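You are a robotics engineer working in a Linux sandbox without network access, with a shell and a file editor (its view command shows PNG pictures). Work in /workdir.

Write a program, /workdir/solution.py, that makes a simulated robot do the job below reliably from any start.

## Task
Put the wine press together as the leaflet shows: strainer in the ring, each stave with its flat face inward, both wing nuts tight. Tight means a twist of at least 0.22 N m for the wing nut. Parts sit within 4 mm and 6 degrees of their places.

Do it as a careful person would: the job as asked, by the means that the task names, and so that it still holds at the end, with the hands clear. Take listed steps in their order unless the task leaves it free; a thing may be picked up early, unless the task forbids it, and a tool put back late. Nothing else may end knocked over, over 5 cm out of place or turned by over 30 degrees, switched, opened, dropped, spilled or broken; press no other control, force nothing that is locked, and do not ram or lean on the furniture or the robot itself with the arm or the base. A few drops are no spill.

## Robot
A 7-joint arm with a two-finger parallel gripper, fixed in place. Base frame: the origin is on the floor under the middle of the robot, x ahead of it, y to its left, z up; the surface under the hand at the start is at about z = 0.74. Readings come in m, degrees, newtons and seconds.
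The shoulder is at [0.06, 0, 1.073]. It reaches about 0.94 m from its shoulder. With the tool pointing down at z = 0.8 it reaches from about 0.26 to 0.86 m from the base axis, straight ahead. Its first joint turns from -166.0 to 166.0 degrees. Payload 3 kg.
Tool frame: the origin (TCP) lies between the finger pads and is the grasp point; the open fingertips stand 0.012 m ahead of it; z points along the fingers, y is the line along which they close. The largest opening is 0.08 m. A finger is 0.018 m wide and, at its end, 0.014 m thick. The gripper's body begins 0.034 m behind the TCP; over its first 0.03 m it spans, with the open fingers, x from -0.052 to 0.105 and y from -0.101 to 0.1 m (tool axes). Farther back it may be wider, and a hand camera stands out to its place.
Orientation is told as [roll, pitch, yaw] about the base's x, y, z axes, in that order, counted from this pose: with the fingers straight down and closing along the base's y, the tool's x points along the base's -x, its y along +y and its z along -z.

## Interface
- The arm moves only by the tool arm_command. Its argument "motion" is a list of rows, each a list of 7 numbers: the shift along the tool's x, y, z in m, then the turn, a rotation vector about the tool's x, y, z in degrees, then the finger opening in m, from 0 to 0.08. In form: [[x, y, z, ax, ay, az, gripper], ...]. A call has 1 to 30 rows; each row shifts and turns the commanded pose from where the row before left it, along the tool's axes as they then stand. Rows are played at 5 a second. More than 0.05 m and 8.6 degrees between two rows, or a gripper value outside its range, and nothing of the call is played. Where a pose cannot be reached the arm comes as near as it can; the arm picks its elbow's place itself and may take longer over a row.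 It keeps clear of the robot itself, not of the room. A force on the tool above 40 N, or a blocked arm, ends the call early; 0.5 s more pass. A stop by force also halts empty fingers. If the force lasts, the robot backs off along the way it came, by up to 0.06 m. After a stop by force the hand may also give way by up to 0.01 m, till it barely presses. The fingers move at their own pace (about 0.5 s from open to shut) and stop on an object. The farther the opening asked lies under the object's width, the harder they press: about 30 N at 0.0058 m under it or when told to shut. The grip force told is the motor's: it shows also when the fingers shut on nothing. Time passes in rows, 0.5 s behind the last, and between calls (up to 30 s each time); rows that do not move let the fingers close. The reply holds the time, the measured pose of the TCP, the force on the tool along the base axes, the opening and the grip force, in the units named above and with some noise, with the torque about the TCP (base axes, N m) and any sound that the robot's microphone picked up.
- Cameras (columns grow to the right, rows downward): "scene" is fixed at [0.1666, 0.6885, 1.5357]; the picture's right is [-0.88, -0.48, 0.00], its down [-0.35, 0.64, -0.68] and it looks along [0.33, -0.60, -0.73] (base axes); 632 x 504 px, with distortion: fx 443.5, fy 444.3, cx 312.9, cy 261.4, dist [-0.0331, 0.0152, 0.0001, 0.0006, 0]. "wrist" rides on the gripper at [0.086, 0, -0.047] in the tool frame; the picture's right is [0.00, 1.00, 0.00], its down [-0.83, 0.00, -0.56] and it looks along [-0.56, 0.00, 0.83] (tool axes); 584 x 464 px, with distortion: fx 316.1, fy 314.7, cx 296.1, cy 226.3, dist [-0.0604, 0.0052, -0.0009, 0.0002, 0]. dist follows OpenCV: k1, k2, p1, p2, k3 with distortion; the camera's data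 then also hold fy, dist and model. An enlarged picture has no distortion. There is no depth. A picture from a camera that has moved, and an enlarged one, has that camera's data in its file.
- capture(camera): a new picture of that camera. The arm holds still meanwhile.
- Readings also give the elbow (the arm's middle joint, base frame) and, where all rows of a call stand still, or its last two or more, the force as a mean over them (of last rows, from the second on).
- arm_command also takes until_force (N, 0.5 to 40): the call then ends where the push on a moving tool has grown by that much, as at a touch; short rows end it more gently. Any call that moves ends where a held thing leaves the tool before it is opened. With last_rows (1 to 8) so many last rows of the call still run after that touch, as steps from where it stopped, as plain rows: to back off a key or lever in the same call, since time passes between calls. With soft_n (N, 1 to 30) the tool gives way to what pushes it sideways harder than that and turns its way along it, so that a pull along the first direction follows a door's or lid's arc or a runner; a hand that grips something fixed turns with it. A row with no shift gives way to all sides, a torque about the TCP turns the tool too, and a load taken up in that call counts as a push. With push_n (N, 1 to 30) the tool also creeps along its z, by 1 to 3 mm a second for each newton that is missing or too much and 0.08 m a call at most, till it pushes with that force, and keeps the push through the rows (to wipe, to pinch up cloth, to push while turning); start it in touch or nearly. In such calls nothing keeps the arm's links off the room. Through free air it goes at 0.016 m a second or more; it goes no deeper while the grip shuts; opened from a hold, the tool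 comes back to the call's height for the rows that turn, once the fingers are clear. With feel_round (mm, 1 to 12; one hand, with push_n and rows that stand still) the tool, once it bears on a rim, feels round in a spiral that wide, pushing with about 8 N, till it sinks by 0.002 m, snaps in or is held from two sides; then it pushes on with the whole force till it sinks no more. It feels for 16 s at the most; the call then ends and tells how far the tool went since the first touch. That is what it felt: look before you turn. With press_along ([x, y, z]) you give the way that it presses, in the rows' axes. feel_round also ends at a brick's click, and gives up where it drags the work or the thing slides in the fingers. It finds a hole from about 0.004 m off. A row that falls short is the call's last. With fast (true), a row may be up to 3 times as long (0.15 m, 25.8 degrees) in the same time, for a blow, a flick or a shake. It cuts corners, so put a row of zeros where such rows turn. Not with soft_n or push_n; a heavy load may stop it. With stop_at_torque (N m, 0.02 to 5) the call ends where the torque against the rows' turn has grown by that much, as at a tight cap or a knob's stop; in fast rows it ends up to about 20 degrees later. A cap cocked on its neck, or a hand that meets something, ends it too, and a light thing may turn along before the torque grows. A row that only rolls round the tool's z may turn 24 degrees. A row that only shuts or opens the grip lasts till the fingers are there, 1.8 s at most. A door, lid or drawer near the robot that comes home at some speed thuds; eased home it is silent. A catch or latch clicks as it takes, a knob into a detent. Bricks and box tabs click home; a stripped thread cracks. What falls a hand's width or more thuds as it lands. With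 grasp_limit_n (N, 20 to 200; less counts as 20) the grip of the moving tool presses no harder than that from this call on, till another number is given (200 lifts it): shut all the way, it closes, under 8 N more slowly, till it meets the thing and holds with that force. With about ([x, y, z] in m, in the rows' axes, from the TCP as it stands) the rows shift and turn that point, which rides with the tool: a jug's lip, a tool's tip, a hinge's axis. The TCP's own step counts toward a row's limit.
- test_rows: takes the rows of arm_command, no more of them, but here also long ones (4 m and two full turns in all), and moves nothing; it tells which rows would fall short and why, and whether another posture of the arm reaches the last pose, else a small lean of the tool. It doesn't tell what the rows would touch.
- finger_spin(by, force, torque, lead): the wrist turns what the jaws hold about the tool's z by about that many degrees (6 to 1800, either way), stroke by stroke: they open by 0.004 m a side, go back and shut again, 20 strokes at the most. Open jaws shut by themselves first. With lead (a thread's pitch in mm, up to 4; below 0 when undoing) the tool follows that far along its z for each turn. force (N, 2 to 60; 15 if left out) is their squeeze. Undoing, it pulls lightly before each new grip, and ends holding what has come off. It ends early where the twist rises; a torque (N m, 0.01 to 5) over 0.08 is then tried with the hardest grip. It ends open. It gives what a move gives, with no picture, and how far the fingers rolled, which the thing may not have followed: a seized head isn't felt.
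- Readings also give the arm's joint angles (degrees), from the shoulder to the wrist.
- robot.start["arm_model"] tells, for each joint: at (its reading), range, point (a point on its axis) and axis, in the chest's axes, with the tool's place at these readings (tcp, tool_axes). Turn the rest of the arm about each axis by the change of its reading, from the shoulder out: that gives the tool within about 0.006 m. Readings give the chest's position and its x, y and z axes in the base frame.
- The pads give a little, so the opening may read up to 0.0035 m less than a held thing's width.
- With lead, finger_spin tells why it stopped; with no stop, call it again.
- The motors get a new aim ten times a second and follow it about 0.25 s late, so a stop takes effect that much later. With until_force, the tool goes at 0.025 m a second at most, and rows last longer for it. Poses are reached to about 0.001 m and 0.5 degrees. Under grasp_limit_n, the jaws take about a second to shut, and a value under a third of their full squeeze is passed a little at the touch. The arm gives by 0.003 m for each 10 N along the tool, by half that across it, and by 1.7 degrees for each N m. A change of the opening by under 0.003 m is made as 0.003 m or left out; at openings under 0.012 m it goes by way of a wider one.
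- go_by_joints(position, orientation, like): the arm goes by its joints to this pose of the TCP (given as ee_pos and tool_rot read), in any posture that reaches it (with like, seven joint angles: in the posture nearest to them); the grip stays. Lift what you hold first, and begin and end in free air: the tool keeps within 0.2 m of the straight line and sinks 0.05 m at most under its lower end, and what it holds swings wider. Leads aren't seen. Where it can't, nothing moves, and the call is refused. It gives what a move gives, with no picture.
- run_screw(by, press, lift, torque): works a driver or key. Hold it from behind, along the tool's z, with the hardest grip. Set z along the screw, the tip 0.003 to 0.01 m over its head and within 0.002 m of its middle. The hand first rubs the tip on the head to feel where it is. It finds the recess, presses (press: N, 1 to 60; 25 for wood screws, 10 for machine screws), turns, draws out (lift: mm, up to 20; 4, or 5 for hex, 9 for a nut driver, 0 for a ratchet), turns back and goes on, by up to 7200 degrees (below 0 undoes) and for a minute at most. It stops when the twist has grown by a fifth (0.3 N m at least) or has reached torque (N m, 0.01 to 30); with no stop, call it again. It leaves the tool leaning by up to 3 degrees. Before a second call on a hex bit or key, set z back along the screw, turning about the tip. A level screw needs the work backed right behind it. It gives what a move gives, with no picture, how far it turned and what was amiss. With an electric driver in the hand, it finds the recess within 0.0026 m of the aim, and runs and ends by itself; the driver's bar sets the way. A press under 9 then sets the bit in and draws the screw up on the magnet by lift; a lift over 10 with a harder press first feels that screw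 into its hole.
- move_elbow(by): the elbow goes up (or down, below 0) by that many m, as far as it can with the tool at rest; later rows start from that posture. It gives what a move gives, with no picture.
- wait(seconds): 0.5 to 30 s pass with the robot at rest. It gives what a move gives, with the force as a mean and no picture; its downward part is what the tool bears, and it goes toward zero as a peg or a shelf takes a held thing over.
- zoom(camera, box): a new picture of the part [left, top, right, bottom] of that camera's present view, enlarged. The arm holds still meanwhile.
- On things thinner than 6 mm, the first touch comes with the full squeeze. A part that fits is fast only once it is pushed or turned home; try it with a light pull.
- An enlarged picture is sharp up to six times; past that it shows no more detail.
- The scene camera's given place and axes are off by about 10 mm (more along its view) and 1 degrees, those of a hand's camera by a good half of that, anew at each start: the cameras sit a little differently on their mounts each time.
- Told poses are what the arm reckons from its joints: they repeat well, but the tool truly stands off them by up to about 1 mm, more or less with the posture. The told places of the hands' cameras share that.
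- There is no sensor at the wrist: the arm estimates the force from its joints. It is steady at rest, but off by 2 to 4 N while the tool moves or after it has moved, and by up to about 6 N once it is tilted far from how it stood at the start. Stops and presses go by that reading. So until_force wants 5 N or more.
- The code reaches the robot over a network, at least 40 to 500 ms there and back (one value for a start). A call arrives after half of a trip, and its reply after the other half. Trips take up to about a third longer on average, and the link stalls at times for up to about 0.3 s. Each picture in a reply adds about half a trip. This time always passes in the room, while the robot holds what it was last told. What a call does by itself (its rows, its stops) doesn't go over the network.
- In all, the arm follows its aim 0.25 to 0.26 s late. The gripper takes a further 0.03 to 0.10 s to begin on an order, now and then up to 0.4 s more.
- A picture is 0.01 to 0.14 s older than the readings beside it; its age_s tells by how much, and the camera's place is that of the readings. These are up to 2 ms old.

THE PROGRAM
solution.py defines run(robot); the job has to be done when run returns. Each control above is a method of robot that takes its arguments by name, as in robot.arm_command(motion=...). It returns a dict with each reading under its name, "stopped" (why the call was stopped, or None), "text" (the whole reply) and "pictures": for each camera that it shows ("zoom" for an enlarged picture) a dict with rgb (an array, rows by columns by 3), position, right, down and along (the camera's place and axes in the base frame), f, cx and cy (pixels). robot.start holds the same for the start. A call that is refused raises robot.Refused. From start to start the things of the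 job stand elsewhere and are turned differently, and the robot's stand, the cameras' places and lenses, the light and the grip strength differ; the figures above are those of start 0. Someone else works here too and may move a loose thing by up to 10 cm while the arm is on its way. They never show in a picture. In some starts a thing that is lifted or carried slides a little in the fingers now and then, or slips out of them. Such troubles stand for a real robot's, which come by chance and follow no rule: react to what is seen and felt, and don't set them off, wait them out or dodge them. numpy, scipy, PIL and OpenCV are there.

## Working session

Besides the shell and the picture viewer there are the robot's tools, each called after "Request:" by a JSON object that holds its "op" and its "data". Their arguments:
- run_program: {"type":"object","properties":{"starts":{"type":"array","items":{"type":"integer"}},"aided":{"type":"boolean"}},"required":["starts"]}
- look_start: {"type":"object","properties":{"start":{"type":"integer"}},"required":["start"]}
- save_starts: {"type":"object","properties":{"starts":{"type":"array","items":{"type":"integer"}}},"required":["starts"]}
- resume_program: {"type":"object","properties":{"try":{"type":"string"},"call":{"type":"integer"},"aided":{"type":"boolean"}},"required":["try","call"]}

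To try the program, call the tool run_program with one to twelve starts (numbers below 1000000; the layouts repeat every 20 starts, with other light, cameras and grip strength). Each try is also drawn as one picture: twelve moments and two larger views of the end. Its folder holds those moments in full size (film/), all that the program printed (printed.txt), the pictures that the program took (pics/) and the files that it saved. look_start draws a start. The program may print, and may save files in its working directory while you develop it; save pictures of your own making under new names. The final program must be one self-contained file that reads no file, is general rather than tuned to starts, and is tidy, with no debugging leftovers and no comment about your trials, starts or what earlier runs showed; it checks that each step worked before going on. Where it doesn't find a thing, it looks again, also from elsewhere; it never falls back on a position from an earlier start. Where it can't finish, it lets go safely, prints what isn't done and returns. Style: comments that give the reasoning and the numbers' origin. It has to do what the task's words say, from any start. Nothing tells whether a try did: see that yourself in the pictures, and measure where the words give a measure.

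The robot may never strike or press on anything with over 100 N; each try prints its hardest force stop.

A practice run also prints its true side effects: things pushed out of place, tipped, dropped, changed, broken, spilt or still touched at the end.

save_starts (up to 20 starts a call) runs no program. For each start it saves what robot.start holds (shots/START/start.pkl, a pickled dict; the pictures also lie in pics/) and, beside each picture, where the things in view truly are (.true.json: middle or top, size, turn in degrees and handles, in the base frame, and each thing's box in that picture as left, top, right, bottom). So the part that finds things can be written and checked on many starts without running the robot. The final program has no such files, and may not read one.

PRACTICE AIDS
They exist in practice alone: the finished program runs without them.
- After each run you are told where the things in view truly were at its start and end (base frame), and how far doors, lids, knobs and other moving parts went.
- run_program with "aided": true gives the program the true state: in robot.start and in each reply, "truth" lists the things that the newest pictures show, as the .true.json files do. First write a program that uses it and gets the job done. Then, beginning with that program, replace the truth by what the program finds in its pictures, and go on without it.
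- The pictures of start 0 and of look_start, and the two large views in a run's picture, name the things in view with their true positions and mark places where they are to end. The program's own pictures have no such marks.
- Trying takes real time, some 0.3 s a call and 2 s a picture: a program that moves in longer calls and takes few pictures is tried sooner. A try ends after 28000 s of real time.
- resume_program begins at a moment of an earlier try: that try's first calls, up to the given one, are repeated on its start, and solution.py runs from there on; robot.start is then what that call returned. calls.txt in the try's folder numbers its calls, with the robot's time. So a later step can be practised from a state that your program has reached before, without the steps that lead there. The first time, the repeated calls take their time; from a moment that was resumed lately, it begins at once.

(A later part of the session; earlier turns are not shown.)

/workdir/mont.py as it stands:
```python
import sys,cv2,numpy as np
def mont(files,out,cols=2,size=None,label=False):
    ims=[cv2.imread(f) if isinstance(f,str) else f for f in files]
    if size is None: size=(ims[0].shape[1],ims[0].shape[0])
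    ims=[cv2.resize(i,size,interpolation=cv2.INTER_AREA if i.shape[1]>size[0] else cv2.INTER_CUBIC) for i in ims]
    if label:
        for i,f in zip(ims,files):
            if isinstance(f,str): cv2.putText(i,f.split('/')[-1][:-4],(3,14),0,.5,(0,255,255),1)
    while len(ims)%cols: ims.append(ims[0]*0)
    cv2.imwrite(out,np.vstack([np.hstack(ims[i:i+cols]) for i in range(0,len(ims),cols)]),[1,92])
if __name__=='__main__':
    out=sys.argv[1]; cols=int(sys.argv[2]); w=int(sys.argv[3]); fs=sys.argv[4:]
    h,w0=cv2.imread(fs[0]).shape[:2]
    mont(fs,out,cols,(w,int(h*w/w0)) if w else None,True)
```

View /workdir/runs/029_start1/film.png

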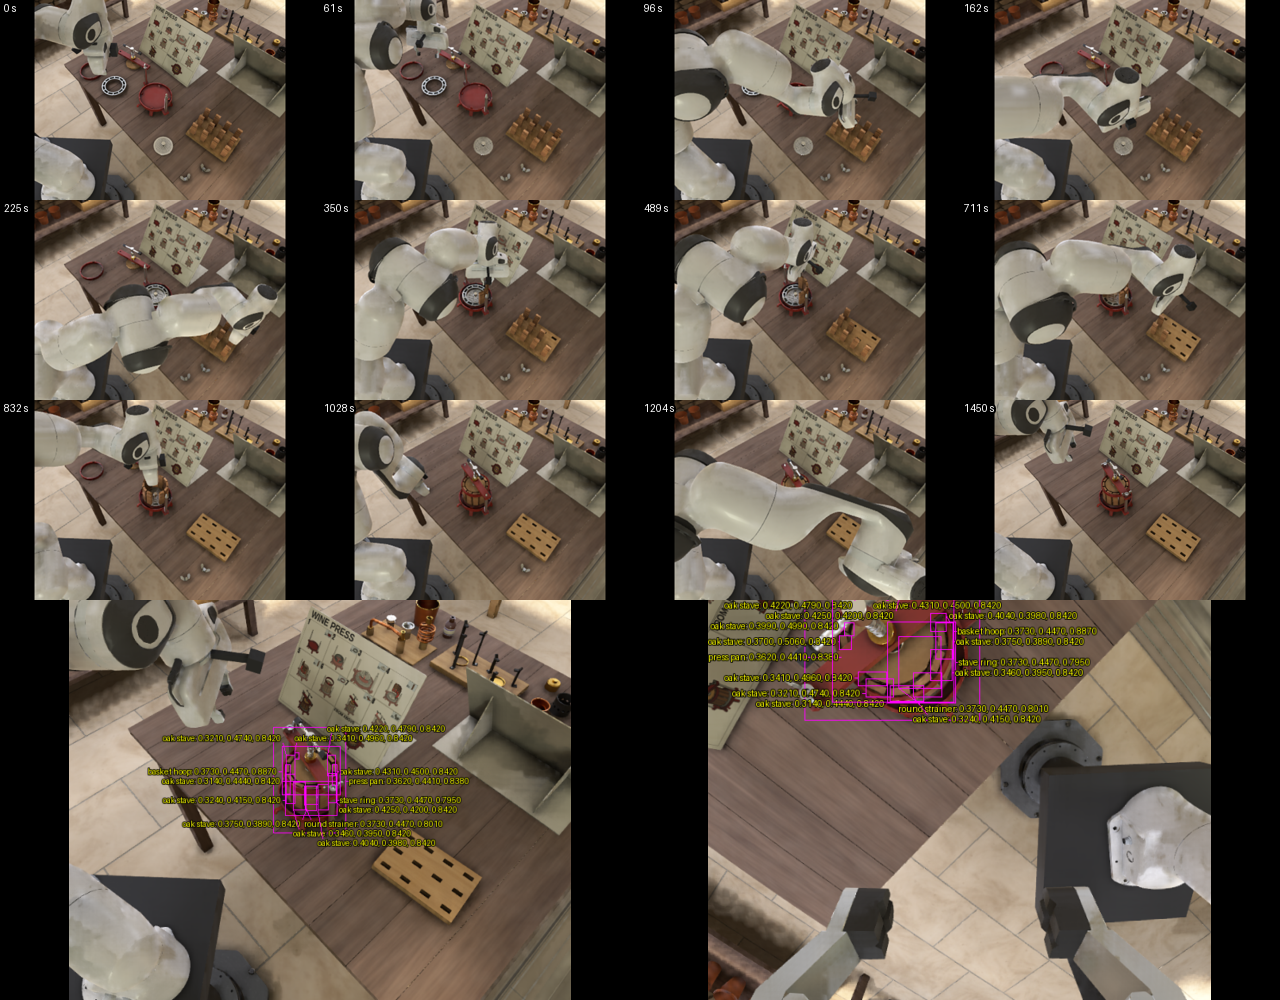

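```bash
cd /workdir && awk '/===== hoop 0/{f=1} f' runs/029_start1/log.txt | cut -c1-190 | grep -v -E "fit [0-9]+_wingnut.* 0\.[0-5]|review|choose|identify|find "
```

```text
 855.2 ===== hoop 0
 861.1   fit 217_hoop pic 159  0.88 [ 2.1 -4.1 -0.3][0. 0. 0.] [[-0.0202  0.6498  0.7401] yaw 0.0 lean 0.0]
 866.9   fit 218_hoop pic 160  0.89 [-0.3 -0.   0.3][0. 0. 0.] [[-0.0205  0.6498  0.7404] yaw 0.0 lean 0.0]
 871.4   feel False left [ 0.1 -0.3  0. ] | p [0.0261 0.6035 0.7604] pol [-48.   0.   0.] F [-0.5, -0.4, 1.2] T [0.0, -0.18, 0.32] w 0.0194 
 873.7   grip 0.0 40.2 | p [0.0261 0.6033 0.7604] pol [-48.   0.  -0.] F [-0.7, 0.1, 0.9] T [-0.15, -0.08, 0.27] w 0.0041 
 875.2 take hoop 14s 
 881.0   fit 219_hoop pic 161 HELD 0.9 [ 0.5 -0.2 -0.6][ 0.2 -0.1 -0. ] [[0.3723 0.4446 0.9513] yaw -57.0 lean 0.3]
 881.0   fit 220_ring pic 163  0.94 [-0.5  1.1  0.1][-0.   0.   0.3] [[0.3713 0.4459 0.7856] yaw -56.7 lean 0.0]
 881.0 bring  8s 
 886.1   fit 221_hoop pic 164 HELD 0.85 [ 0.1  0.1 -0.1][-0.1  0.1  0. ] [[0.3712 0.446  0.9019] yaw -57.1 lean 0.1]
 886.1   fit 222_ring pic 165  0.92 [ 0.  -0.1 -0. ][ 0.  -0.  -0.2] [[0.3714 0.4458 0.7856] yaw -57.0 lean 0.0]
 889.4   feel False left [-0.1  0.2  0.7] | p [0.3571 0.3813 0.9101] pol [-64.  -0.  -0.] F [-1.6, -1.2, -0.7] T [-0.09, -0.18, 0.21] w 0.0041 
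 890.6   fit 223_hoop pic 166 HELD 0.88 [-0.1 -0.3  0.1][-0.1 -0.   0. ] [[0.3714 0.4453 0.8901] yaw -57.1 lean 0.1]
 890.6 set_in  19s 
 893.6   grip 0.011 0.0 | p [0.3572 0.3812 0.9107] pol [-64.   0.  -0.] F [-1.3, -1.2, -0.3] T [0.07, -0.19, 0.2] w 0.011 
 895.2 let_go  4s 
 897.5   fit 224_hoop pic 167  0.93 [ 0.8 -0.4  0.1][-0.   0.1 -0. ] [[0.3721 0.4454 0.8787] yaw -57.0 lean 0.1]
 897.5   fit 225_hoop pic 167  0.93 [ 0.7 -0.4 -5.9][-0.   0.1 -0. ] [[0.3721 0.4454 0.8787] yaw -57.0 lean 0.1]
 897.5 inspect hoop 2s (array([ 0.0007, -0.0005,  0.0001]), np.float64(0.09796239859375865))
 897.5 ===== crossbar 0
 905.0   fit 226_crossbar pic 168  0.87 [ 0.5 -0.3 -0. ][ 0.  0. -0.] [[0.2257 0.7229 0.7401] yaw 145.9 lean 0.0]
 905.0   fit 227_crossbar pic 169  0.87 [ 0.4 -0.4  0.1][0. 0. 0.] [[0.2256 0.7227 0.7402] yaw 145.9 lean 0.0]
 910.1   fit 228_crossbar pic 170  0.84 [ 0.3  0.1 -0.1][ 0.  0. -0.] [[0.2259 0.7229 0.7401] yaw 145.9 lean 0.0]
 915.6   grip 0.0 39.9 | p [0.2258 0.7226 0.8581] pol [69. -0.  0.] F [-0.9, -1.4, 1.1] T [0.1, -0.15, 0.22] w 0.02 
 917.2 take crossbar 14s 
 922.8   fit 229_crossbar pic 171 HELD 0.82 [0.7 0.3 0.3][-0.2  0.1  0.2] [[0.3666 0.3826 0.9503] yaw 123.6 lean 0.4]
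 922.8   fit 230_pan pic 173  0.86 [0.3 0.5 0.1][ 0.   0.  -1.7] [[0.3716 0.4462 0.7396] yaw -58.4 lean 0.0]
 922.8 bring  8s 
 927.2   fit 231_crossbar pic 174 HELD 0.83 [-0.2 -0.3  0.1][ 0.1  0.  -0.1] [[0.3633 0.3829 0.9502] yaw 121.7 lean 0.2]
 927.2   fit 232_pan pic 175  0.87 [-0.2 -0.   0. ][0. 0. 0.] [[0.3714 0.4462 0.7396] yaw -58.4 lean 0.0]
 935.0   feel True left [-0.7 -0.4 -2.8] | p [0.3719 0.4465 0.998 ] pol [66.  0.  0.] F [0.3, -1.0, -4.8] T [0.24, 0.08, 0.24] w 0.02 stopped in row 1: the force on the tool changed by
 936.1   fit 233_crossbar pic 176 HELD 0.88 [-0.6  0.1 -0.3][ 0.1 -0.1  0. ] [[0.3718 0.4469 0.8803] yaw 121.6 lean 0.1]
 936.1 set_in  23s 
 939.2   grip 0.027 0.1 | p [0.372  0.4466 0.9982] pol [66.  0.  0.] F [0.0, -1.0, 0.3] T [0.16, 0.06, 0.16] w 0.027 
 940.6 let_go  3s 
 943.0   fit 234_crossbar pic 177  0.88 [0.7 0.8 0.2][-0.1 -0.1 -0.1] [[0.3721 0.447  0.8799] yaw 121.6 lean 0.1]
 943.0   fit 235_crossbar pic 177  0.87 [ 0.8  0.6 -5.3][-0.1 -0.  -0. ] [[0.3722 0.4468 0.8804] yaw 121.6 lean 0.1]
 943.0 inspect crossbar 2s (array([0.0007, 0.0007, 0.0002]), np.float64(0.10680267790771181))
 943.0 ===== wing nut 1 0
 971.5   feel False left [ 0.3  0.3 -0.1] | p [0.5185 0.0516 0.756 ] pol [-78. -21.  -4.] F [-0.5, -0.6, 1.5] T [0.05, -0.04, 0.32] w 0.058 
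 974.3   grip 0.0 39.5 | p [0.5185 0.0515 0.756 ] pol [-78. -21.  -4.] F [-0.6, -0.5, 1.5] T [0.04, -0.04, 0.31] w 0.045 
 975.9 take wing nut 21s 
 988.9   UNTWIST [-0.1 -0.1 -0. ][0. 0. 0.] [84.4, -6.7, 1.0, 123.0, 0.1, 63.8, 55.3] | p [0.1001 0.5113 1.0932] pol [-56.  -0.  -0.] F [-0.5, -0.9, 0.6] T [-0.05, -0.14, 0.24] w 0.045 
 993.4 bring  22s 
1001.4   feel False left [-0.1  0.6 -0.3] | p [0.0997 0.5107 0.7677] pol [-56.  44.  30.] F [1.8, -2.4, 0.6] T [0.42, -0.11, -0.08] w 0.045 
1006.0   feel False left [-0.1 -0.2 -0.1] | p [0.0998 0.5116 0.7594] pol [-55.  43.  30.] F [2.2, -3.4, 0.6] T [0.47, -0.15, -0.38] w 0.045 
1007.2 set_in  33s 
1009.5   grip 0.057 0.1 | p [0.0998 0.5116 0.7595] pol [-55.  43.  31.] F [1.9, -3.2, 0.8] T [0.4, -0.2, -0.37] w 0.057 
1011.1 let_go  2s 
1015.6 set_down wing nut 59s 
1021.9   fit 288_pan pic 186  0.89 [ 0.6 -0.8  0. ][0. 0. 0.] [[0.372  0.4453 0.7397] yaw -58.3 lean 0.0]
1032.8   feel False left [ 0.4 -0.4 -0.1] | p [0.0987 0.5124 0.7642] pol [-53. -16. -12.] F [-1.2, -0.1, 1.2] T [-0.03, -0.09, 0.24] w 0.057 
1035.7   grip 0.0 40.2 | p [0.0987 0.5122 0.7642] pol [-53. -16. -12.] F [-1.2, -0.1, 1.1] T [-0.03, -0.11, 0.16] w 0.045 
1037.2 take wing nut 13s 
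1045.0   fit 292_pan pic 190  0.88 [-0.4  0.1 -0. ][ 0.   0.  -0.1] [[0.371  0.4463 0.7396] yaw -58.5 lean 0.0]
1045.0   fit 293_crossbar pic 191  0.84 [-0.6  0.   0.1][-0.  0. -0.] [[0.3715 0.447  0.8799] yaw 121.5 lean 0.1]
1045.0   fit 294_stud pic 192  0.77 [-0.  -0.1  0. ][ 0. -0.  0.] [[0.4253 0.3575 0.9357] yaw -58.4 lean 0.0]
1045.0 bring  9s 
1050.9   fit 296_crossbar pic 194  0.94 [-0.4  0.8  0.3][-0.  0. -0.] [[0.3711 0.4478 0.8803] yaw 121.5 lean 0.1]
1050.9   fit 297_stud pic 195  0.65 [ 0.  -0.2  0. ][-0.  0.  0.] [[0.4249 0.3581 0.9361] yaw -58.4 lean 0.0]
1055.8   feel False left [-0.3  0.1 -2.4] | p [0.427  0.3562 0.9574] pol [94. 20.  1.] F [-0.4, -2.3, 4.7] T [-0.03, -0.06, 0.22] w 0.045 
1062.8   STOP 5 {'until_force': 5} | p [0.4255 0.3555 0.9572] pol [ 43.  14. -15.] F [0.8, -0.8, 0.1] T [-0.09, -0.06, 0.17] w 0.045 stopped in row 5: the force on the tool changed by
1064.9 thread_takes  21s True
1064.9 set_in  46s 
1067.3   grip 0.057 0.1 | p [0.4245 0.3556 0.9574] pol [ 43.  14. -14.] F [0.6, -0.5, 0.6] T [0.05, -0.07, 0.05] w 0.057 
1068.7 let_go  3s 
1072.5   fit 298_crossbar pic 196  0.87 [ 0.7 -0.9 -0.1][ 0.  -0.   0.1] [[0.3718 0.4469 0.8802] yaw 121.6 lean 0.1]
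1072.5 see_nut wing nut 4s 0.006882525672937345
1085.4   feel False left [-0.2  0.1 -0. ] | p [0.4007 0.3476 0.9559] pol [-97.   9.  -7.] F [0.0, -0.1, 0.9] T [-0.17, -0.16, 0.11] w 0.08 
1111.0 crank wing nut 66s (True, np.float64(-2.127109713814082))
1115.5   fit 311_crossbar pic 198  0.77 [-0.2  0.1 -0.1][ 0. -0.  0.] [[0.3716 0.447  0.8801] yaw 121.7 lean 0.1]
1115.5 see_nut wing nut 5s 0.0021431465936431193
1125.5   feel False left [-0.1 -0.2 -0.4] | p [0.4018 0.3472 0.9513] pol [-98.   9.  -7.] F [0.1, -0.8, -0.3] T [0.07, 0.05, 0.2] w 0.08 
1138.0   STOP 51 {'until_force': 9} | p [0.3903 0.348  0.9503] pol [-98.  11.  -5.] F [-0.2, 0.2, 0.7] T [-0.12, -0.16, 0.0] w 0.08 stopped in row 6: the force on the tool changed by
1139.1 crank wing nut 41s (False, np.float64(-306.88201514235766))
1143.5   fit 324_crossbar pic 200  0.78 [ 0.  -0.1 -0. ][-0.   0.  -0.1] [[0.3716 0.4469 0.8801] yaw 121.5 lean 0.1]
1143.5 see_nut wing nut 5s -0.000562682110322843
1153.7   feel False left [ 0.2 -0.1  0.1] | p [0.4266 0.3567 0.9453] pol [-51.  15.   4.] F [-0.6, -1.5, 2.2] T [-0.05, -0.16, 0.3] w 0.054 
1155.8   grip 0.054 0.0 | p [0.4266 0.3567 0.9452] pol [-51.  15.   4.] F [-0.5, -1.4, 2.1] T [-0.05, -0.15, 0.3] w 0.054 
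1160.6   grip 0.0 17.2 | p [0.4261 0.3563 0.9459] pol [-50.  15.   4.] F [-0.8, -2.1, 1.9] T [-0.02, -0.4, 0.53] w 0.0205 
1164.5   grip 0.054 0.0 | p [0.4262 0.3561 0.9448] pol [-50.  15.   4.] F [-0.6, -1.9, 0.8] T [0.21, -0.28, 0.11] w 0.0538 
1167.7 tighten wing nut 22s 0.3350000000000001
1171.7   fit 337_crossbar pic 202  0.87 [-0.3 -0.2 -0. ][ 0. -0.  0.] [[0.3713 0.4467 0.8801] yaw 121.6 lean 0.1]
1171.7 see_nut wing nut 5s -0.0003362086810521081
1180.6   feel False left [0.1 0.8 0.2] | p [0.426  0.356  0.9455] pol [-71.   7.   2.] F [0.5, -0.8, 1.3] T [0.07, -0.09, 0.19] w 0.0538 
1182.7   grip 0.054 0.2 | p [0.426  0.356  0.9458] pol [-71.   7.   2.] F [0.5, -0.8, 1.3] T [0.08, -0.08, 0.19] w 0.0538 
1187.0   grip 0.0 16.6 | p [0.4255 0.3565 0.946 ] pol [-70.   7.   3.] F [0.3, 0.0, 1.1] T [-0.11, -0.21, 0.74] w 0.0278 
1190.5   grip 0.054 0.0 | p [0.4254 0.3563 0.9461] pol [-71.   8.   2.] F [-0.2, -0.8, 0.9] T [0.09, -0.21, 0.13] w 0.0542 
1193.7 tighten wing nut 22s 0.605
1193.7 ===== wing nut 2 0
1210.7   fit 365_rack pic 205  0.98 [ 0.9 -0.6 -0.2][ 0.   0.  -0.2] [[0.659  0.2471 0.7398] yaw 51.6 lean 0.0]
1222.2   feel False left [-0.4 -0.4 -0.4] | p [0.6107 0.0962 0.7569] pol [ 43. -28.  29.] F [2.7, -0.6, 0.4] T [0.16, 0.12, -0.18] w 0.0582 
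1225.0   grip 0.0 39.7 | p [0.6107 0.0957 0.7566] pol [ 44. -28.  29.] F [3.3, -0.9, 0.7] T [0.2, 0.17, -0.18] w 0.0451 
1226.6 take wing nut 19s 
1232.3   fit 373_rack pic 209  0.94 [ 0.3 -1.  -0.2][ 0.   0.  -0.3] [[0.6583 0.2467 0.7399] yaw 51.5 lean 0.0]
1232.3 bring  8s 
1239.4   feel False left [-0.3  1.2 -0.7] | p [0.5683 0.0134 0.7727] pol [ 59.  18. -12.] F [-0.6, -0.4, 1.3] T [-0.11, -0.08, 0.35] w 0.0451 
1244.4   feel False left [-0.6  0.1 -1.5] | p [0.5681 0.0138 0.7649] pol [ 58.  18. -13.] F [-1.1, -0.6, 2.3] T [0.08, -0.14, 0.18] w 0.0451 
1245.5 set_in  20s 
1247.7   grip 0.057 0.0 | p [0.5681 0.0137 0.764 ] pol [ 58.  18. -13.] F [-0.2, -0.8, 0.2] T [0.03, -0.08, 0.22] w 0.0571 
1249.3 let_go  2s 
1254.7 set_down wing nut 46s 
1259.7   fit 385_rack pic 212  0.99 [ 1.  -0.9 -0.2][ 0.   0.  -0.3] [[0.6591 0.2468 0.7398] yaw 51.5 lean 0.0]
1270.6   feel False left [ 0.5  0.6 -0.3] | p [0.5658 0.0095 0.7644] pol [ 57. -17.  11.] F [1.7, -0.7, 0.7] T [-0.01, 0.1, 0.04] w 0.0571 
1273.4   grip 0.0 39.9 | p [0.5664 0.0096 0.7647] pol [ 57. -17.  11.] F [0.9, -1.1, 2.4] T [0.03, 0.09, -0.05] w 0.045 
1275.0 take wing nut 14s 
1282.8   fit 397_pan pic 216  0.82 [ 1.7 -0.1  0. ][ 0.   0.  -0.4] [[0.3723 0.4458 0.7399] yaw -58.8 lean 0.0]
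1282.8   fit 398_crossbar pic 217  0.81 [ 0.9  0.4 -0.1][-0.   0.  -0.2] [[0.3723 0.4471 0.88  ] yaw 121.3 lean 0.1]
1282.8   fit 399_stud pic 218  0.82 [ 0.3 -0.5  0. ][ 0. -0.  0.] [[0.3176 0.5345 0.9357] yaw -58.6 lean 0.0]
1282.8 bring  12s 
1290.3   fit 409_crossbar pic 220  0.79 [ 0.3 -0.4 -0. ][-0.   0.  -0.1] [[0.3726 0.4467 0.8799] yaw 121.3 lean 0.1]
1290.3   fit 410_stud pic 221  0.0 [0. 0. 0.][0. 0. 0.] [[0.3181 0.5342 0.9357] yaw -58.7 lean 0.0]
1290.3 !! set_in the stud is no longer where it was
1295.0 recover  2s 
1295.0 ===== wing nut 2 1
1299.2   fit 420_pan pic 223  0.84 [-0.   0.2  0.1][-0.   0.  -0.4] [[0.3719 0.4461 0.7398] yaw -59.1 lean 0.0]
1299.2   fit 421_crossbar pic 224  0.87 [-0.5  0.4 -0.2][ 0.  -0.   0.1] [[0.3721 0.4471 0.8797] yaw 121.4 lean 0.1]
1299.2   fit 422_stud pic 225  0.87 [-0.   0.2  0. ][0. 0. 0.] [[0.3174 0.5347 0.9355] yaw -58.6 lean 0.0]
1299.2 bring  8s 
1305.8   fit 424_crossbar pic 227  0.87 [ 0.2  0.1 -0. ][ 0. -0.  0.] [[0.3722 0.4472 0.8797] yaw 121.4 lean 0.1]
1305.8   fit 425_stud pic 228  0.9 [ 0.6 -0.1  0. ][-0.  0.  0.] [[0.3181 0.5347 0.9355] yaw -58.6 lean 0.0]
1309.5   feel False left [ 0.4 -0.2 -2.6] | p [0.3162 0.5351 0.959 ] pol [103. -20.  -4.] F [-3.3, -1.2, 3.9] T [-0.03, -0.14, 0.12] w 0.045 
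1316.7   STOP 6 {'until_force': 5} | p [0.3167 0.5366 0.958 ] pol [ 53. -16.  13.] F [0.9, -1.0, 0.4] T [0.11, -0.12, 0.13] w 0.045 stopped in row 6: the force on the tool changed by
1318.8 thread_takes  27s True
1318.8 set_in  48s 
1321.2   grip 0.057 0.1 | p [0.3175 0.5355 0.958 ] pol [ 53. -16.  13.] F [0.1, -0.7, -0.1] T [0.13, -0.13, 0.15] w 0.057 
1322.5 let_go  3s 
1326.3   fit 426_crossbar pic 229  0.84 [-0.2 -0.2 -0. ][-0.  0. -0.] [[0.372  0.447  0.8797] yaw 121.3 lean 0.1]
1326.3 see_nut wing nut 5s 0.005318921652372133
1336.3   feel False left [-0.7  0.1 -0.2] | p [0.349  0.5864 0.9594] pol [66. -3.  0.] F [-0.4, -0.5, 0.4] T [0.2, -0.11, 0.14] w 0.08 
1362.3 crank wing nut 81s (True, np.float64(-1052.78779654347))
1367.1   fit 439_crossbar pic 231  0.89 [ 0.1  0.2 -0.1][-0.  0. -0.] [[0.3722 0.4472 0.8797] yaw 121.3 lean 0.1]
1367.1 see_nut wing nut 5s 0.0023105410774327817
1377.2   feel False left [0.2 0.2 0.1] | p [0.3498 0.5862 0.9561] pol [67. -3.  0.] F [-1.2, -0.9, 0.4] T [0.12, -0.29, 0.14] w 0.08 
1390.1   STOP 54 {'until_force': 9} | p [0.3474 0.5866 0.9526] pol [66. -3.  1.] F [-1.1, 0.6, -0.7] T [-0.1, -0.28, -0.07] w 0.08 stopped in row 7: the force on the tool changed by
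1391.2 crank wing nut 44s (False, np.float64(-294.31153312615334))
1395.0   fit 452_crossbar pic 233  0.88 [-0.1 -0.  -0.1][ 0. -0.  0.] [[0.3721 0.4472 0.8796] yaw 121.3 lean 0.1]
1395.0 see_nut wing nut 4s -7.849052931940825e-05
1404.7   feel False left [ 0.3 -0.1  0.1] | p [0.316  0.5351 0.9453] pol [131. -14.  -7.] F [-1.7, 0.2, 0.5] T [0.03, -0.22, 0.23] w 0.054 
1406.8   grip 0.054 0.1 | p [0.316  0.535  0.9453] pol [131. -14.  -7.] F [-1.7, 0.1, 0.5] T [0.03, -0.21, 0.23] w 0.054 
1411.5   grip 0.0 18.0 | p [0.3165 0.5347 0.9455] pol [132. -14.  -7.] F [-1.8, -0.8, 0.7] T [0.17, -0.22, 0.42] w 0.0196 
1414.9   grip 0.054 0.1 | p [0.3166 0.5348 0.9456] pol [131. -15.  -7.] F [-1.1, 0.4, 0.9] T [-0.15, -0.29, 0.14] w 0.0544 
1418.1 tighten wing nut 28s 0.2
1422.8   fit 465_crossbar pic 235  0.85 [ 0.2 -0.1 -0. ][-0.  0. -0.] [[0.3723 0.4471 0.8796] yaw 121.3 lean 0.1]
1422.8 see_nut wing nut 5s -0.0005563845839475778
1431.7   feel False left [ 0.2  0.1 -0.2] | p [0.3162 0.5348 0.9451] pol [113. -14.  -7.] F [-1.7, -0.1, 1.3] T [0.04, -0.29, 0.22] w 0.054 
1433.9   grip 0.054 0.1 | p [0.3161 0.5348 0.9451] pol [113. -14.  -7.] F [-1.5, -0.1, 1.2] T [0.04, -0.28, 0.22] w 0.054 
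1438.1   grip 0.0 17.1 | p [0.317  0.5352 0.9452] pol [114. -14.  -7.] F [1.7, -0.5, -0.2] T [0.08, -0.16, 0.82] w 0.0306 
1441.6   grip 0.054 0.1 | p [0.3161 0.5348 0.9452] pol [113. -14.  -7.] F [-0.5, 0.3, -0.2] T [-0.17, -0.19, 0.05] w 0.0539 
1444.7 tighten wing nut 20s 0.66
1447.3 recover  1s 
```

```bash
cd /workdir && awk '/===== stave 2 0/{f=1} f' runs/029_start15/log.txt | cut -c1-200 | grep -v "fit  *pic" | head -120
```

```text
 237.2 ===== stave 2 0
 237.2   choose 0.6s cost 0 open 0.021 [[0.75, 115.19, 0.0, 0.0], [0.71, -26.94, -0.02, -0.02]]
 241.5   fit 075_rack pic 48  0.95 [ 1.3 -0.4 -0.6][0.  0.  0.2] [[0.7106 0.2336 0.7399] yaw 44.9 lean 0.0]
 241.5 review  1s True
 241.5   fit 076_stave pic 49  0.95 [-0.1  0.3 -0.3][-0.3 -0.   0.4] [[0.7659 0.251  0.7462] yaw -134.9 lean 0.3]
 246.3   feel False left [-0.3  0.6 -0.7] | p [0.7656 0.249  0.8689] pol [115.   0.   0.] F [1.4, -0.3, 2.1] T [0.05, 0.08, 0.13] w 0.0196 
 247.3   fit 077_stave pic 50  0.87 [-0.5  0.1  0.1][-0.2 -0.1 -0.1] [[0.7654 0.2511 0.7463] yaw -135.1 lean 0.4]
 251.2   feel False left [-0.4 -0.3 -0.5] | p [0.7653 0.25   0.8338] pol [115.   1.   0.] F [0.7, 0.0, 2.9] T [-0.03, 0.15, 0.01] w 0.0196 
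 253.2   grip 0.0 24.7 | p [0.7653 0.2498 0.8341] pol [115.   1.   0.] F [0.7, 0.3, 2.8] T [-0.14, 0.28, 0.01] w 0.0127 
 254.6 take stave 14s 
 254.6   choose 0.4s cost 0 open 0.019 [[0.71, -27.0, -0.18, -0.14]]
 256.5   STOP 22 {} | p [0.764  0.2506 1.0337] pol [115.   1.   0.] F [1.3, -1.4, 1.8] T [0.13, 0.2, 0.06] w 0.0 stopped in row 5: the held thing left the tool; th
 256.5   SOUND ['heard: thud']
 256.5 !! bring the arm did not get to its aim (stopped in row 5: the held thing left the tool; the commanded pose is now the measured one)
 256.5 !! set_in the arm did not get to its aim (stopped in row 5: the held thing left the tool; the commanded pose is now the measured one)
 258.4 recover  2s 
 258.4 ===== stave 2 1
 258.4   choose 0.1s cost 15 open 0.000 [[0.67, -0.03, 0.0, 4.0]]
 263.4   choose 0.1s cost 0 open 0.000 [[0.73, -80.61, 4.93, 0.82]]
 267.5   choose 0.2s cost 0 open 0.000 [[0.68, 50.79, 0.0, -0.0]]
 272.8   choose 0.2s cost 8 open 0.000 [[0.76, 165.24, -5.1, -19.34]]
 278.5   fit 078_stave pic 51  0.55 [ 9.2 -5.9 -6.1][-1.8 -2.1 -2.1] [[0.6496 0.2217 0.7781] yaw -39.1 lean 88.0]
 278.5   fit 079_stave pic 51  0.57 [8.6 0.8 4.4][-0.6  1.9 11. ] [[0.6531 0.2313 0.7721] yaw 97.4 lean 90.8]
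 278.5   fit 080_stave pic 51  0.68 [-2.8 -3.4 -0.9][-0.   2.5  1.2] [[0.7287 0.1344 0.7456] yaw 45.9 lean 2.5]
 278.5   fit 081_stave pic 51  0.71 [-2.8 -3.2 -1. ][ 0.1  2.3 -0.2] [[0.6893 0.1744 0.7455] yaw 44.5 lean 2.3]
 278.5   fit 082_stave pic 51  0.75 [-2.7 -2.4 -0.8][ 0.4 -1.7  0.1] [[0.6499 0.215  0.7457] yaw 44.8 lean 1.8]
 278.5   fit 083_stave pic 51  0.81 [-3.1 -2.8 -1.1][0.3 2.4 1.4] [[0.7653 0.1716 0.7454] yaw 46.1 lean 2.4]
 278.5   fit 084_stave pic 51  0.74 [-3.8 -3.7 -1. ][0.2 2.6 0.2] [[0.6858 0.2502 0.7454] yaw 44.9 lean 2.6]
 278.5   fit 085_stave pic 51  0.73 [-3.3 -3.3 -1.1][0.2 2.4 0.5] [[0.6469 0.2905 0.7454] yaw 45.2 lean 2.4]
 278.5   fit 086_stave pic 51  0.69 [-3.5 -3.8 -1.2][-0.2  2.7 -0.2] [[0.7231 0.2867 0.7453] yaw 44.4 lean 2.7]
 278.5   fit 087_stave pic 51  0.79 [-2.9 -3.2 -1.2][ 0.  -2.8 -0.2] [[0.6843 0.3272 0.7453] yaw 44.5 lean 2.8]
 278.5 scan stave 35s 
 278.5   choose 10.3s cost 0 open 0.000 [[0.58, 21.25, 1.81, -4.66]]
 307.7   choose 0.2s cost 0 open 0.000 [[0.66, 108.53, -18.96, -6.36]]
 312.6   choose 0.1s cost 0 open 0.000 [[0.73, 196.84, -1.45, 4.79]]
 318.1   fit 088_stave pic 55  0.71 [1.3 0.6 0.3][-0.3 -0.8  0.2] [[0.6482 0.291  0.7456] yaw 45.4 lean 1.6]
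 318.1   fit 089_stave pic 55  0.87 [2.9 2.8 0.4][0.  2.3 0.2] [[0.6498 0.2933 0.7457] yaw -134.6 lean 0.2]
 318.1   fit 090_stave pic 55  0.71 [0.1 0.1 0. ][-0. -0.  0.] [[0.6482 0.2911 0.7456] yaw 45.4 lean 1.6]
 318.1   fit 091_stave pic 55  0.87 [1.2 1.8 0.1][-0.3  1.2 -0. ] [[0.6493 0.2929 0.7457] yaw -134.6 lean 0.4]
 318.1 identify stave 23s True
 318.1 identify stave 23s True
 318.1 find stave 58s 
 318.1   choose 1.2s cost 0 open 0.021 [[0.66, -71.05, -0.64, 1.42], [0.71, -26.94, -0.02, -0.02]]
 328.9   fit 092_rack pic 58  0.92 [-0.6  0.3 -0.5][0.  0.  0.1] [[0.7087 0.2344 0.74  ] yaw 44.8 lean 0.0]
 328.9 review  1s True
 328.9   fit 093_stave pic 59  0.83 [0.3 0.4 0.1][ 0.3 -1.6  0.4] [[0.6485 0.2915 0.7457] yaw 45.8 lean 0.2]
 333.7   feel False left [ 0.2  0.  -0.2] | p [0.6496 0.2922 0.8679] pol [-71.   0.  -0.] F [1.0, -0.2, 2.5] T [0.03, 0.13, 0.05] w 0.021 
 334.7   fit 094_stave pic 60  0.82 [ 0.3 -0.4  0.2][-0.   0.2  1.3] [[0.6487 0.2911 0.7459] yaw 47.1 lean 0.3]
 338.6   feel False left [-0.4 -0.1  0.6] | p [0.6506 0.2924 0.8323] pol [-69.  -0.   0.] F [1.1, -0.2, 2.2] T [-0.01, 0.26, 0.07] w 0.021 
 340.7   grip 0.0 24.7 | p [0.6504 0.2922 0.8324] pol [-69.  -0.   0.] F [0.3, -0.8, 2.2] T [-0.03, 0.26, 0.08] w 0.0127 
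 342.1 take stave 16s 
 342.1   choose 0.4s cost 0 open 0.019 [[0.71, -26.84, -0.29, -0.16]]
 347.1   fit 095_stave pic 61 HELD 0.52 [-0.3  0.4 -0.1][ 0.2 -0.3 -0. ] [[0.5646 0.5053 0.9519] yaw 107.8 lean 0.5]
 347.1   fit 096_stave pic 61 HELD 0.52 [-0.3  0.5 -0.1][ 0.1 -0.4  0. ] [[0.5646 0.5054 0.9519] yaw 107.8 lean 0.5]
 347.1   fit 097_stave pic 61 HELD 0.45 [4.  1.7 3.5][-3.  -0.2  0. ] [[0.5689 0.5066 0.9435] yaw 107.8 lean 2.9]
 347.1   fit 098_stave pic 61 HELD 0.52 [14.   5.1 -1.6][-9.8 -0.4  0.1] [[0.5646 0.5054 0.9518] yaw 107.8 lean 0.5]
 347.1   fit 099_stave pic 61 HELD 0.44 [-6.9 -2.2  1.8][ 3.8  0.1 -0. ] [[0.5723 0.5073 0.955 ] yaw 107.8 lean 6.1]
 347.1   fit 100_stave pic 61 HELD 0.4 [17.5  5.5 -8.1][-10.6   0.2  -0. ] [[0.5543 0.5013 0.9493] yaw 107.8 lean 9.6]
 347.1   fit 101_stave pic 61 HELD 0.56 [-24.2  -7.6   1.6][16.2 -0.1 -0.1] [[0.5689 0.5064 0.9587] yaw 107.8 lean 3.6]
 347.1   fit 102_pan pic 62  0.88 [-0.6 -0.3 -0.1][ 0.   0.  -2.2] [[0.5832 0.4512 0.7399] yaw 45.8 lean 0.0]
 347.1 review  1s True
 347.1   fit 103_ring pic 63  0.97 [-0.1  0.1 -0.1][-0.  0. -0.] [[0.5825 0.451  0.7858] yaw 78.2 lean 0.0]
 347.1 bring  8s 
 355.0   feel False left [0.4 1.5 0.6] | p [0.564  0.5051 0.8988] pol [-27.  -1.  -0.] F [0.2, -0.1, 1.7] T [-0.05, 0.12, 0.09] w 0.0126 
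 356.0   fit 104_stave pic 64 HELD 0.51 [-0.   0.1  0.1][-0.  -0.1  0. ] [[0.5644 0.5035 0.8125] yaw 108.3 lean 0.2]
 356.0   fit 105_stave pic 64 HELD 0.5 [-0.1  0.2  0.2][-0.1 -0.2  0. ] [[0.5643 0.5035 0.8126] yaw 108.3 lean 0.2]
 356.0   fit 106_stave pic 64 HELD 0.48 [-0.1  0.2 -3.5][-0.2 -0.1  0. ] [[0.5644 0.5034 0.7968] yaw 108.3 lean 0.3]
 356.0   fit 107_stave pic 64 HELD 0.49 [11.7  4.1 -2.5][-7.5 -0.2  0.1] [[0.5618 0.5027 0.8112] yaw 108.3 lean 2.5]
 356.0   fit 108_stave pic 64 HELD 0.48 [-13.6  -4.4  -9. ][ 9.2 -0.1 -0.1] [[0.5651 0.5037 0.8047] yaw 108.3 lean 0.8]
 356.0   fit 109_stave pic 64 HELD 0.42 [11.9  2.9 -5.8][-3.9  0.8 -0.2] [[0.5482 0.497  0.8119] yaw 108.2 lean 16.2]
 356.0   fit 110_stave pic 64 HELD 0.5 [-21.8  -7.6   1.8][14.4  0.2 -0. ] [[0.5707 0.5051 0.8193] yaw 108.4 lean 5.6]
 356.0   fit 111_ring pic 65  0.97 [ 0.   0.  -0.1][-0.  0. -0.] [[0.5825 0.451  0.7857] yaw 78.1 lean 0.0]
 360.5   feel True left [  0.4   1.2 -17.4] | p [0.5641 0.5054 0.8917] pol [-27.  -1.  -0.] F [1.9, 0.5, 3.3] T [-0.15, 0.34, -0.02] w 0.0126 stopped in row 3: the force on the tool changed by
 361.5   fit 112_stave pic 66 HELD 0.53 [ 0.6 -0.   0.1][-0.5 -0.1  0. ] [[0.5651 0.5037 0.8052] yaw 108.3 lean 0.5]
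 361.5   fit 113_stave pic 66 HELD 0.51 [2.2 0.5 0.8][-2.  -0.1  0. ] [[0.5666 0.5043 0.806 ] yaw 108.3 lean 2.0]
 361.5   fit 114_stave pic 66 HELD 0.5 [1.1 0.3 4.2][-1.  -0.1  0. ] [[0.5657 0.5039 0.7974] yaw 108.3 lean 1.0]
 361.5   fit 115_stave pic 66 HELD 0.56 [14.2  4.5  3.2][-9.8 -0.1  0.1] [[0.5644 0.5035 0.8097] yaw 108.3 lean 0.2]
 361.5   fit 116_stave pic 66 HELD 0.5 [-12.9  -4.6  -9.1][ 8.9 -0.1 -0.1] [[0.5658 0.504  0.7974] yaw 108.3 lean 1.1]
 361.5   fit 117_stave pic 66 HELD 0.49 [ 22.    6.5 -13.6][-13.6   0.4   0. ] [[0.5584 0.501  0.7969] yaw 108.2 lean 6.5]
 361.5   fit 118_stave pic 66 HELD 0.61 [-25.2  -8.7   6.6][17.1 -0.  -0.2] [[0.5673 0.5045 0.817 ] yaw 108.3 lean 2.9]
 366.7   feel True left [ 0.4  0.7 -4.6] | p [0.5647 0.5065 0.8921] pol [-27.   1.   2.] F [1.7, -1.1, 2.1] T [0.08, 0.3, 0.01] w 0.0126 stopped in row 2: the force on the tool changed by
 366.7 !! set_in the stave met something on its way down
 368.9 recover  3s 
 368.9   choose 0.3s cost 0 open 0.019 [[0.48, -65.89, 2.01, 1.58]]
 373.4   fit 119_stave pic 67 HELD 0.67 [-2.6  0.4  3.4][ 2.1 -0.1 -0. ] [[0.2535 0.4394 0.9556] yaw 90.1 lean 2.0]
 373.4   fit 120_stave pic 67 HELD 0.66 [-2.6  0.4  3.5][ 2.1 -0.1 -0. ] [[0.2535 0.4394 0.9557] yaw 90.1 lean 1.9]
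 373.4   fit 121_stave pic 67 HELD 0.49 [-4.2  0.5  1.8][ 3.3 -0.1 -0. ] [[0.2514 0.4394 0.9421] yaw 90.1 lean 3.2]
 373.4   fit 122_stave pic 67 HELD 0.66 [9.8 0.5 3. ][-7.3 -0.2  0.1] [[0.2529 0.4394 0.9565] yaw 90.1 lean 2.5]
 373.4   fit 123_stave pic 67 HELD 0.66 [-15.6   0.3   2.5][12.  -0.1 -0.2] [[0.2535 0.4394 0.9557] yaw 90.1 lean 1.8]
 373.4   fit 124_stave pic 67 HELD 0.48 [15.3 -0.2 -5.2][-10.5   0.4  -0. ] [[0.2458 0.4388 0.9518] yaw 90.0 lean 9.3]
 373.4   fit 125_stave pic 67 HELD 0.5 [-21.7   0.1 -10.9][16.   0.1 -0.2] [[0.2601 0.4392 0.9455] yaw 90.2 lean 4.2]
 373.4   fit 126_crossbar pic 68  0.95 [-0.7 -0.3 -0.2][ 0.   0.  -0.2] [[0.3259 0.6357 0.7401] yaw 126.6 lean 0.0]
 373.4 review  1s True
 373.4 bring  8s 
 380.4   feel True left [ 0.2 -0.6 -7.6] | p [0.256  0.4406 0.8267] pol [-66.   0.   1.] F [1.7, 0.9, 2.1] T [-0.04, 0.28, 0.06] w 0.0126 stopped in row 3: the force on the tool changed by
 380.4 !! set_in the stave met something on its way down
 380.4 !! set_down the stave met something on its way down
 382.8 recover  2s 
 382.8 ===== stave 2 3
 382.8   choose 0.3s cost 2 open 0.019 [[0.72, -26.84, -0.5, 0.59]]
 388.9   fit 127_stave pic 69 HELD 0.69 [-0.2 -0.2  0.8][ 0.8 -0.1 -0. ] [[0.5642 0.5032 0.9543] yaw 108.0 lean 0.3]
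 388.9   fit 128_stave pic 69 HELD 0.66 [ 2.4  0.5 -3.2][-1.6 -0.  -0. ] [[0.5668 0.5039 0.9503] yaw 108.0 lean 2.0]
 388.9   fit 129_stave pic 69 HELD 0.56 [2.3 0.7 2.6][-1.5 -0.   0. ] [[0.5668 0.5039 0.944 ] yaw 108.0 lean 1.9]
 388.9   fit 130_stave pic 69 HELD 0.71 [11.6  3.6 -0.4][-9.1 -0.1  0.1] [[0.5642 0.5032 0.9542] yaw 108.0 lean 0.5]
 388.9   fit 131_stave pic 69 HELD 0.67 [-9.1 -3.2 -4.5][ 8.  -0.  -0.1] [[0.5671 0.504  0.95  ] yaw 108.0 lean 2.4]
 388.9   fit 132_stave pic 69 HELD 0.49 [20.9  6.7 -8.9][-17.5  -0.2   0.3] [[0.5621 0.5026 0.949 ] yaw 108.0 lean 2.1]
 388.9   fit 133_stave pic 69 HELD 0.64 [-20.   -6.9  -8.3][17.3  0.1 -0.2] [[0.5676 0.5042 0.9493] yaw 108.1 lean 3.1]
 388.9   fit 134_pan pic 70  0.93 [-0.6 -0.5 -0.3][ 0.   0.  -2.4] [[0.5832 0.451  0.7398] yaw 45.6 lean 0.0]
 388.9 review  1s True
 388.9   fit 135_ring pic 71  0.97 [-0.1 -0.2  0.1][-0.  0. -0.] [[0.5824 0.4508 0.7858] yaw 78.1 lean 0.0]
 388.9 bring  11s 
 398.2   feel True left [-0.5 -0.2 -8.1] | p [0.5649 0.507  0.8915] pol [-27.  -1.  -0.] F [0.5, -1.0, 3.2] T [0.04, 0.18, 0.14] w 0.0126 stopped in row 3: the force on the tool changed by
 398.2 !! set_in the stave met something on its way down
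 400.6 recover  3s 
 400.6   choose 0.3s cost 0 open 0.019 [[0.48, -65.92, -0.73, 0.56]]
 405.0   fit 136_stave pic 72 HELD 0.65 [-0.6  0.4  0.4][-0.2 -0.1 -0. ] [[0.2548 0.4398 0.9526] yaw 89.9 lean 0.1]
 405.0   fit 137_stave pic 72 HELD 0.67 [-0.3  0.5  0.1][-0.6 -0.2  0. ] [[0.2551 0.4398 0.9522] yaw 89.9 lean 0.6]
 405.0   fit 138_stave pic 72 HELD 0.65 [2.1 0.7 8.6][-2.7 -0.3  0. ] [[0.2575 0.4399 0.9488] yaw 89.9 lean 2.7]
 405.0   fit 139_stave pic 72 HELD 0.53 [ 11.7   0.3 -17.1][-10.3  -0.    0.1] [[0.2548 0.4397 0.9362] yaw 89.9 lean 0.3]
 405.0   fit 140_stave pic 72 HELD 0.65 [-13.1   0.4  -0.1][10.  -0.1 -0.2] [[0.2545 0.4398 0.9531] yaw 89.8 lean 0.0]
```

```bash
cd /workdir && R=runs/029_start15; python3 mont.py v/a.jpg 3 500 $R/078_*.jpg $R/079_*.jpg $R/089_*.jpg $R/095_*.jpg $R/104_*.jpg $R/118_*.jpg
```

```text
(no output)
```

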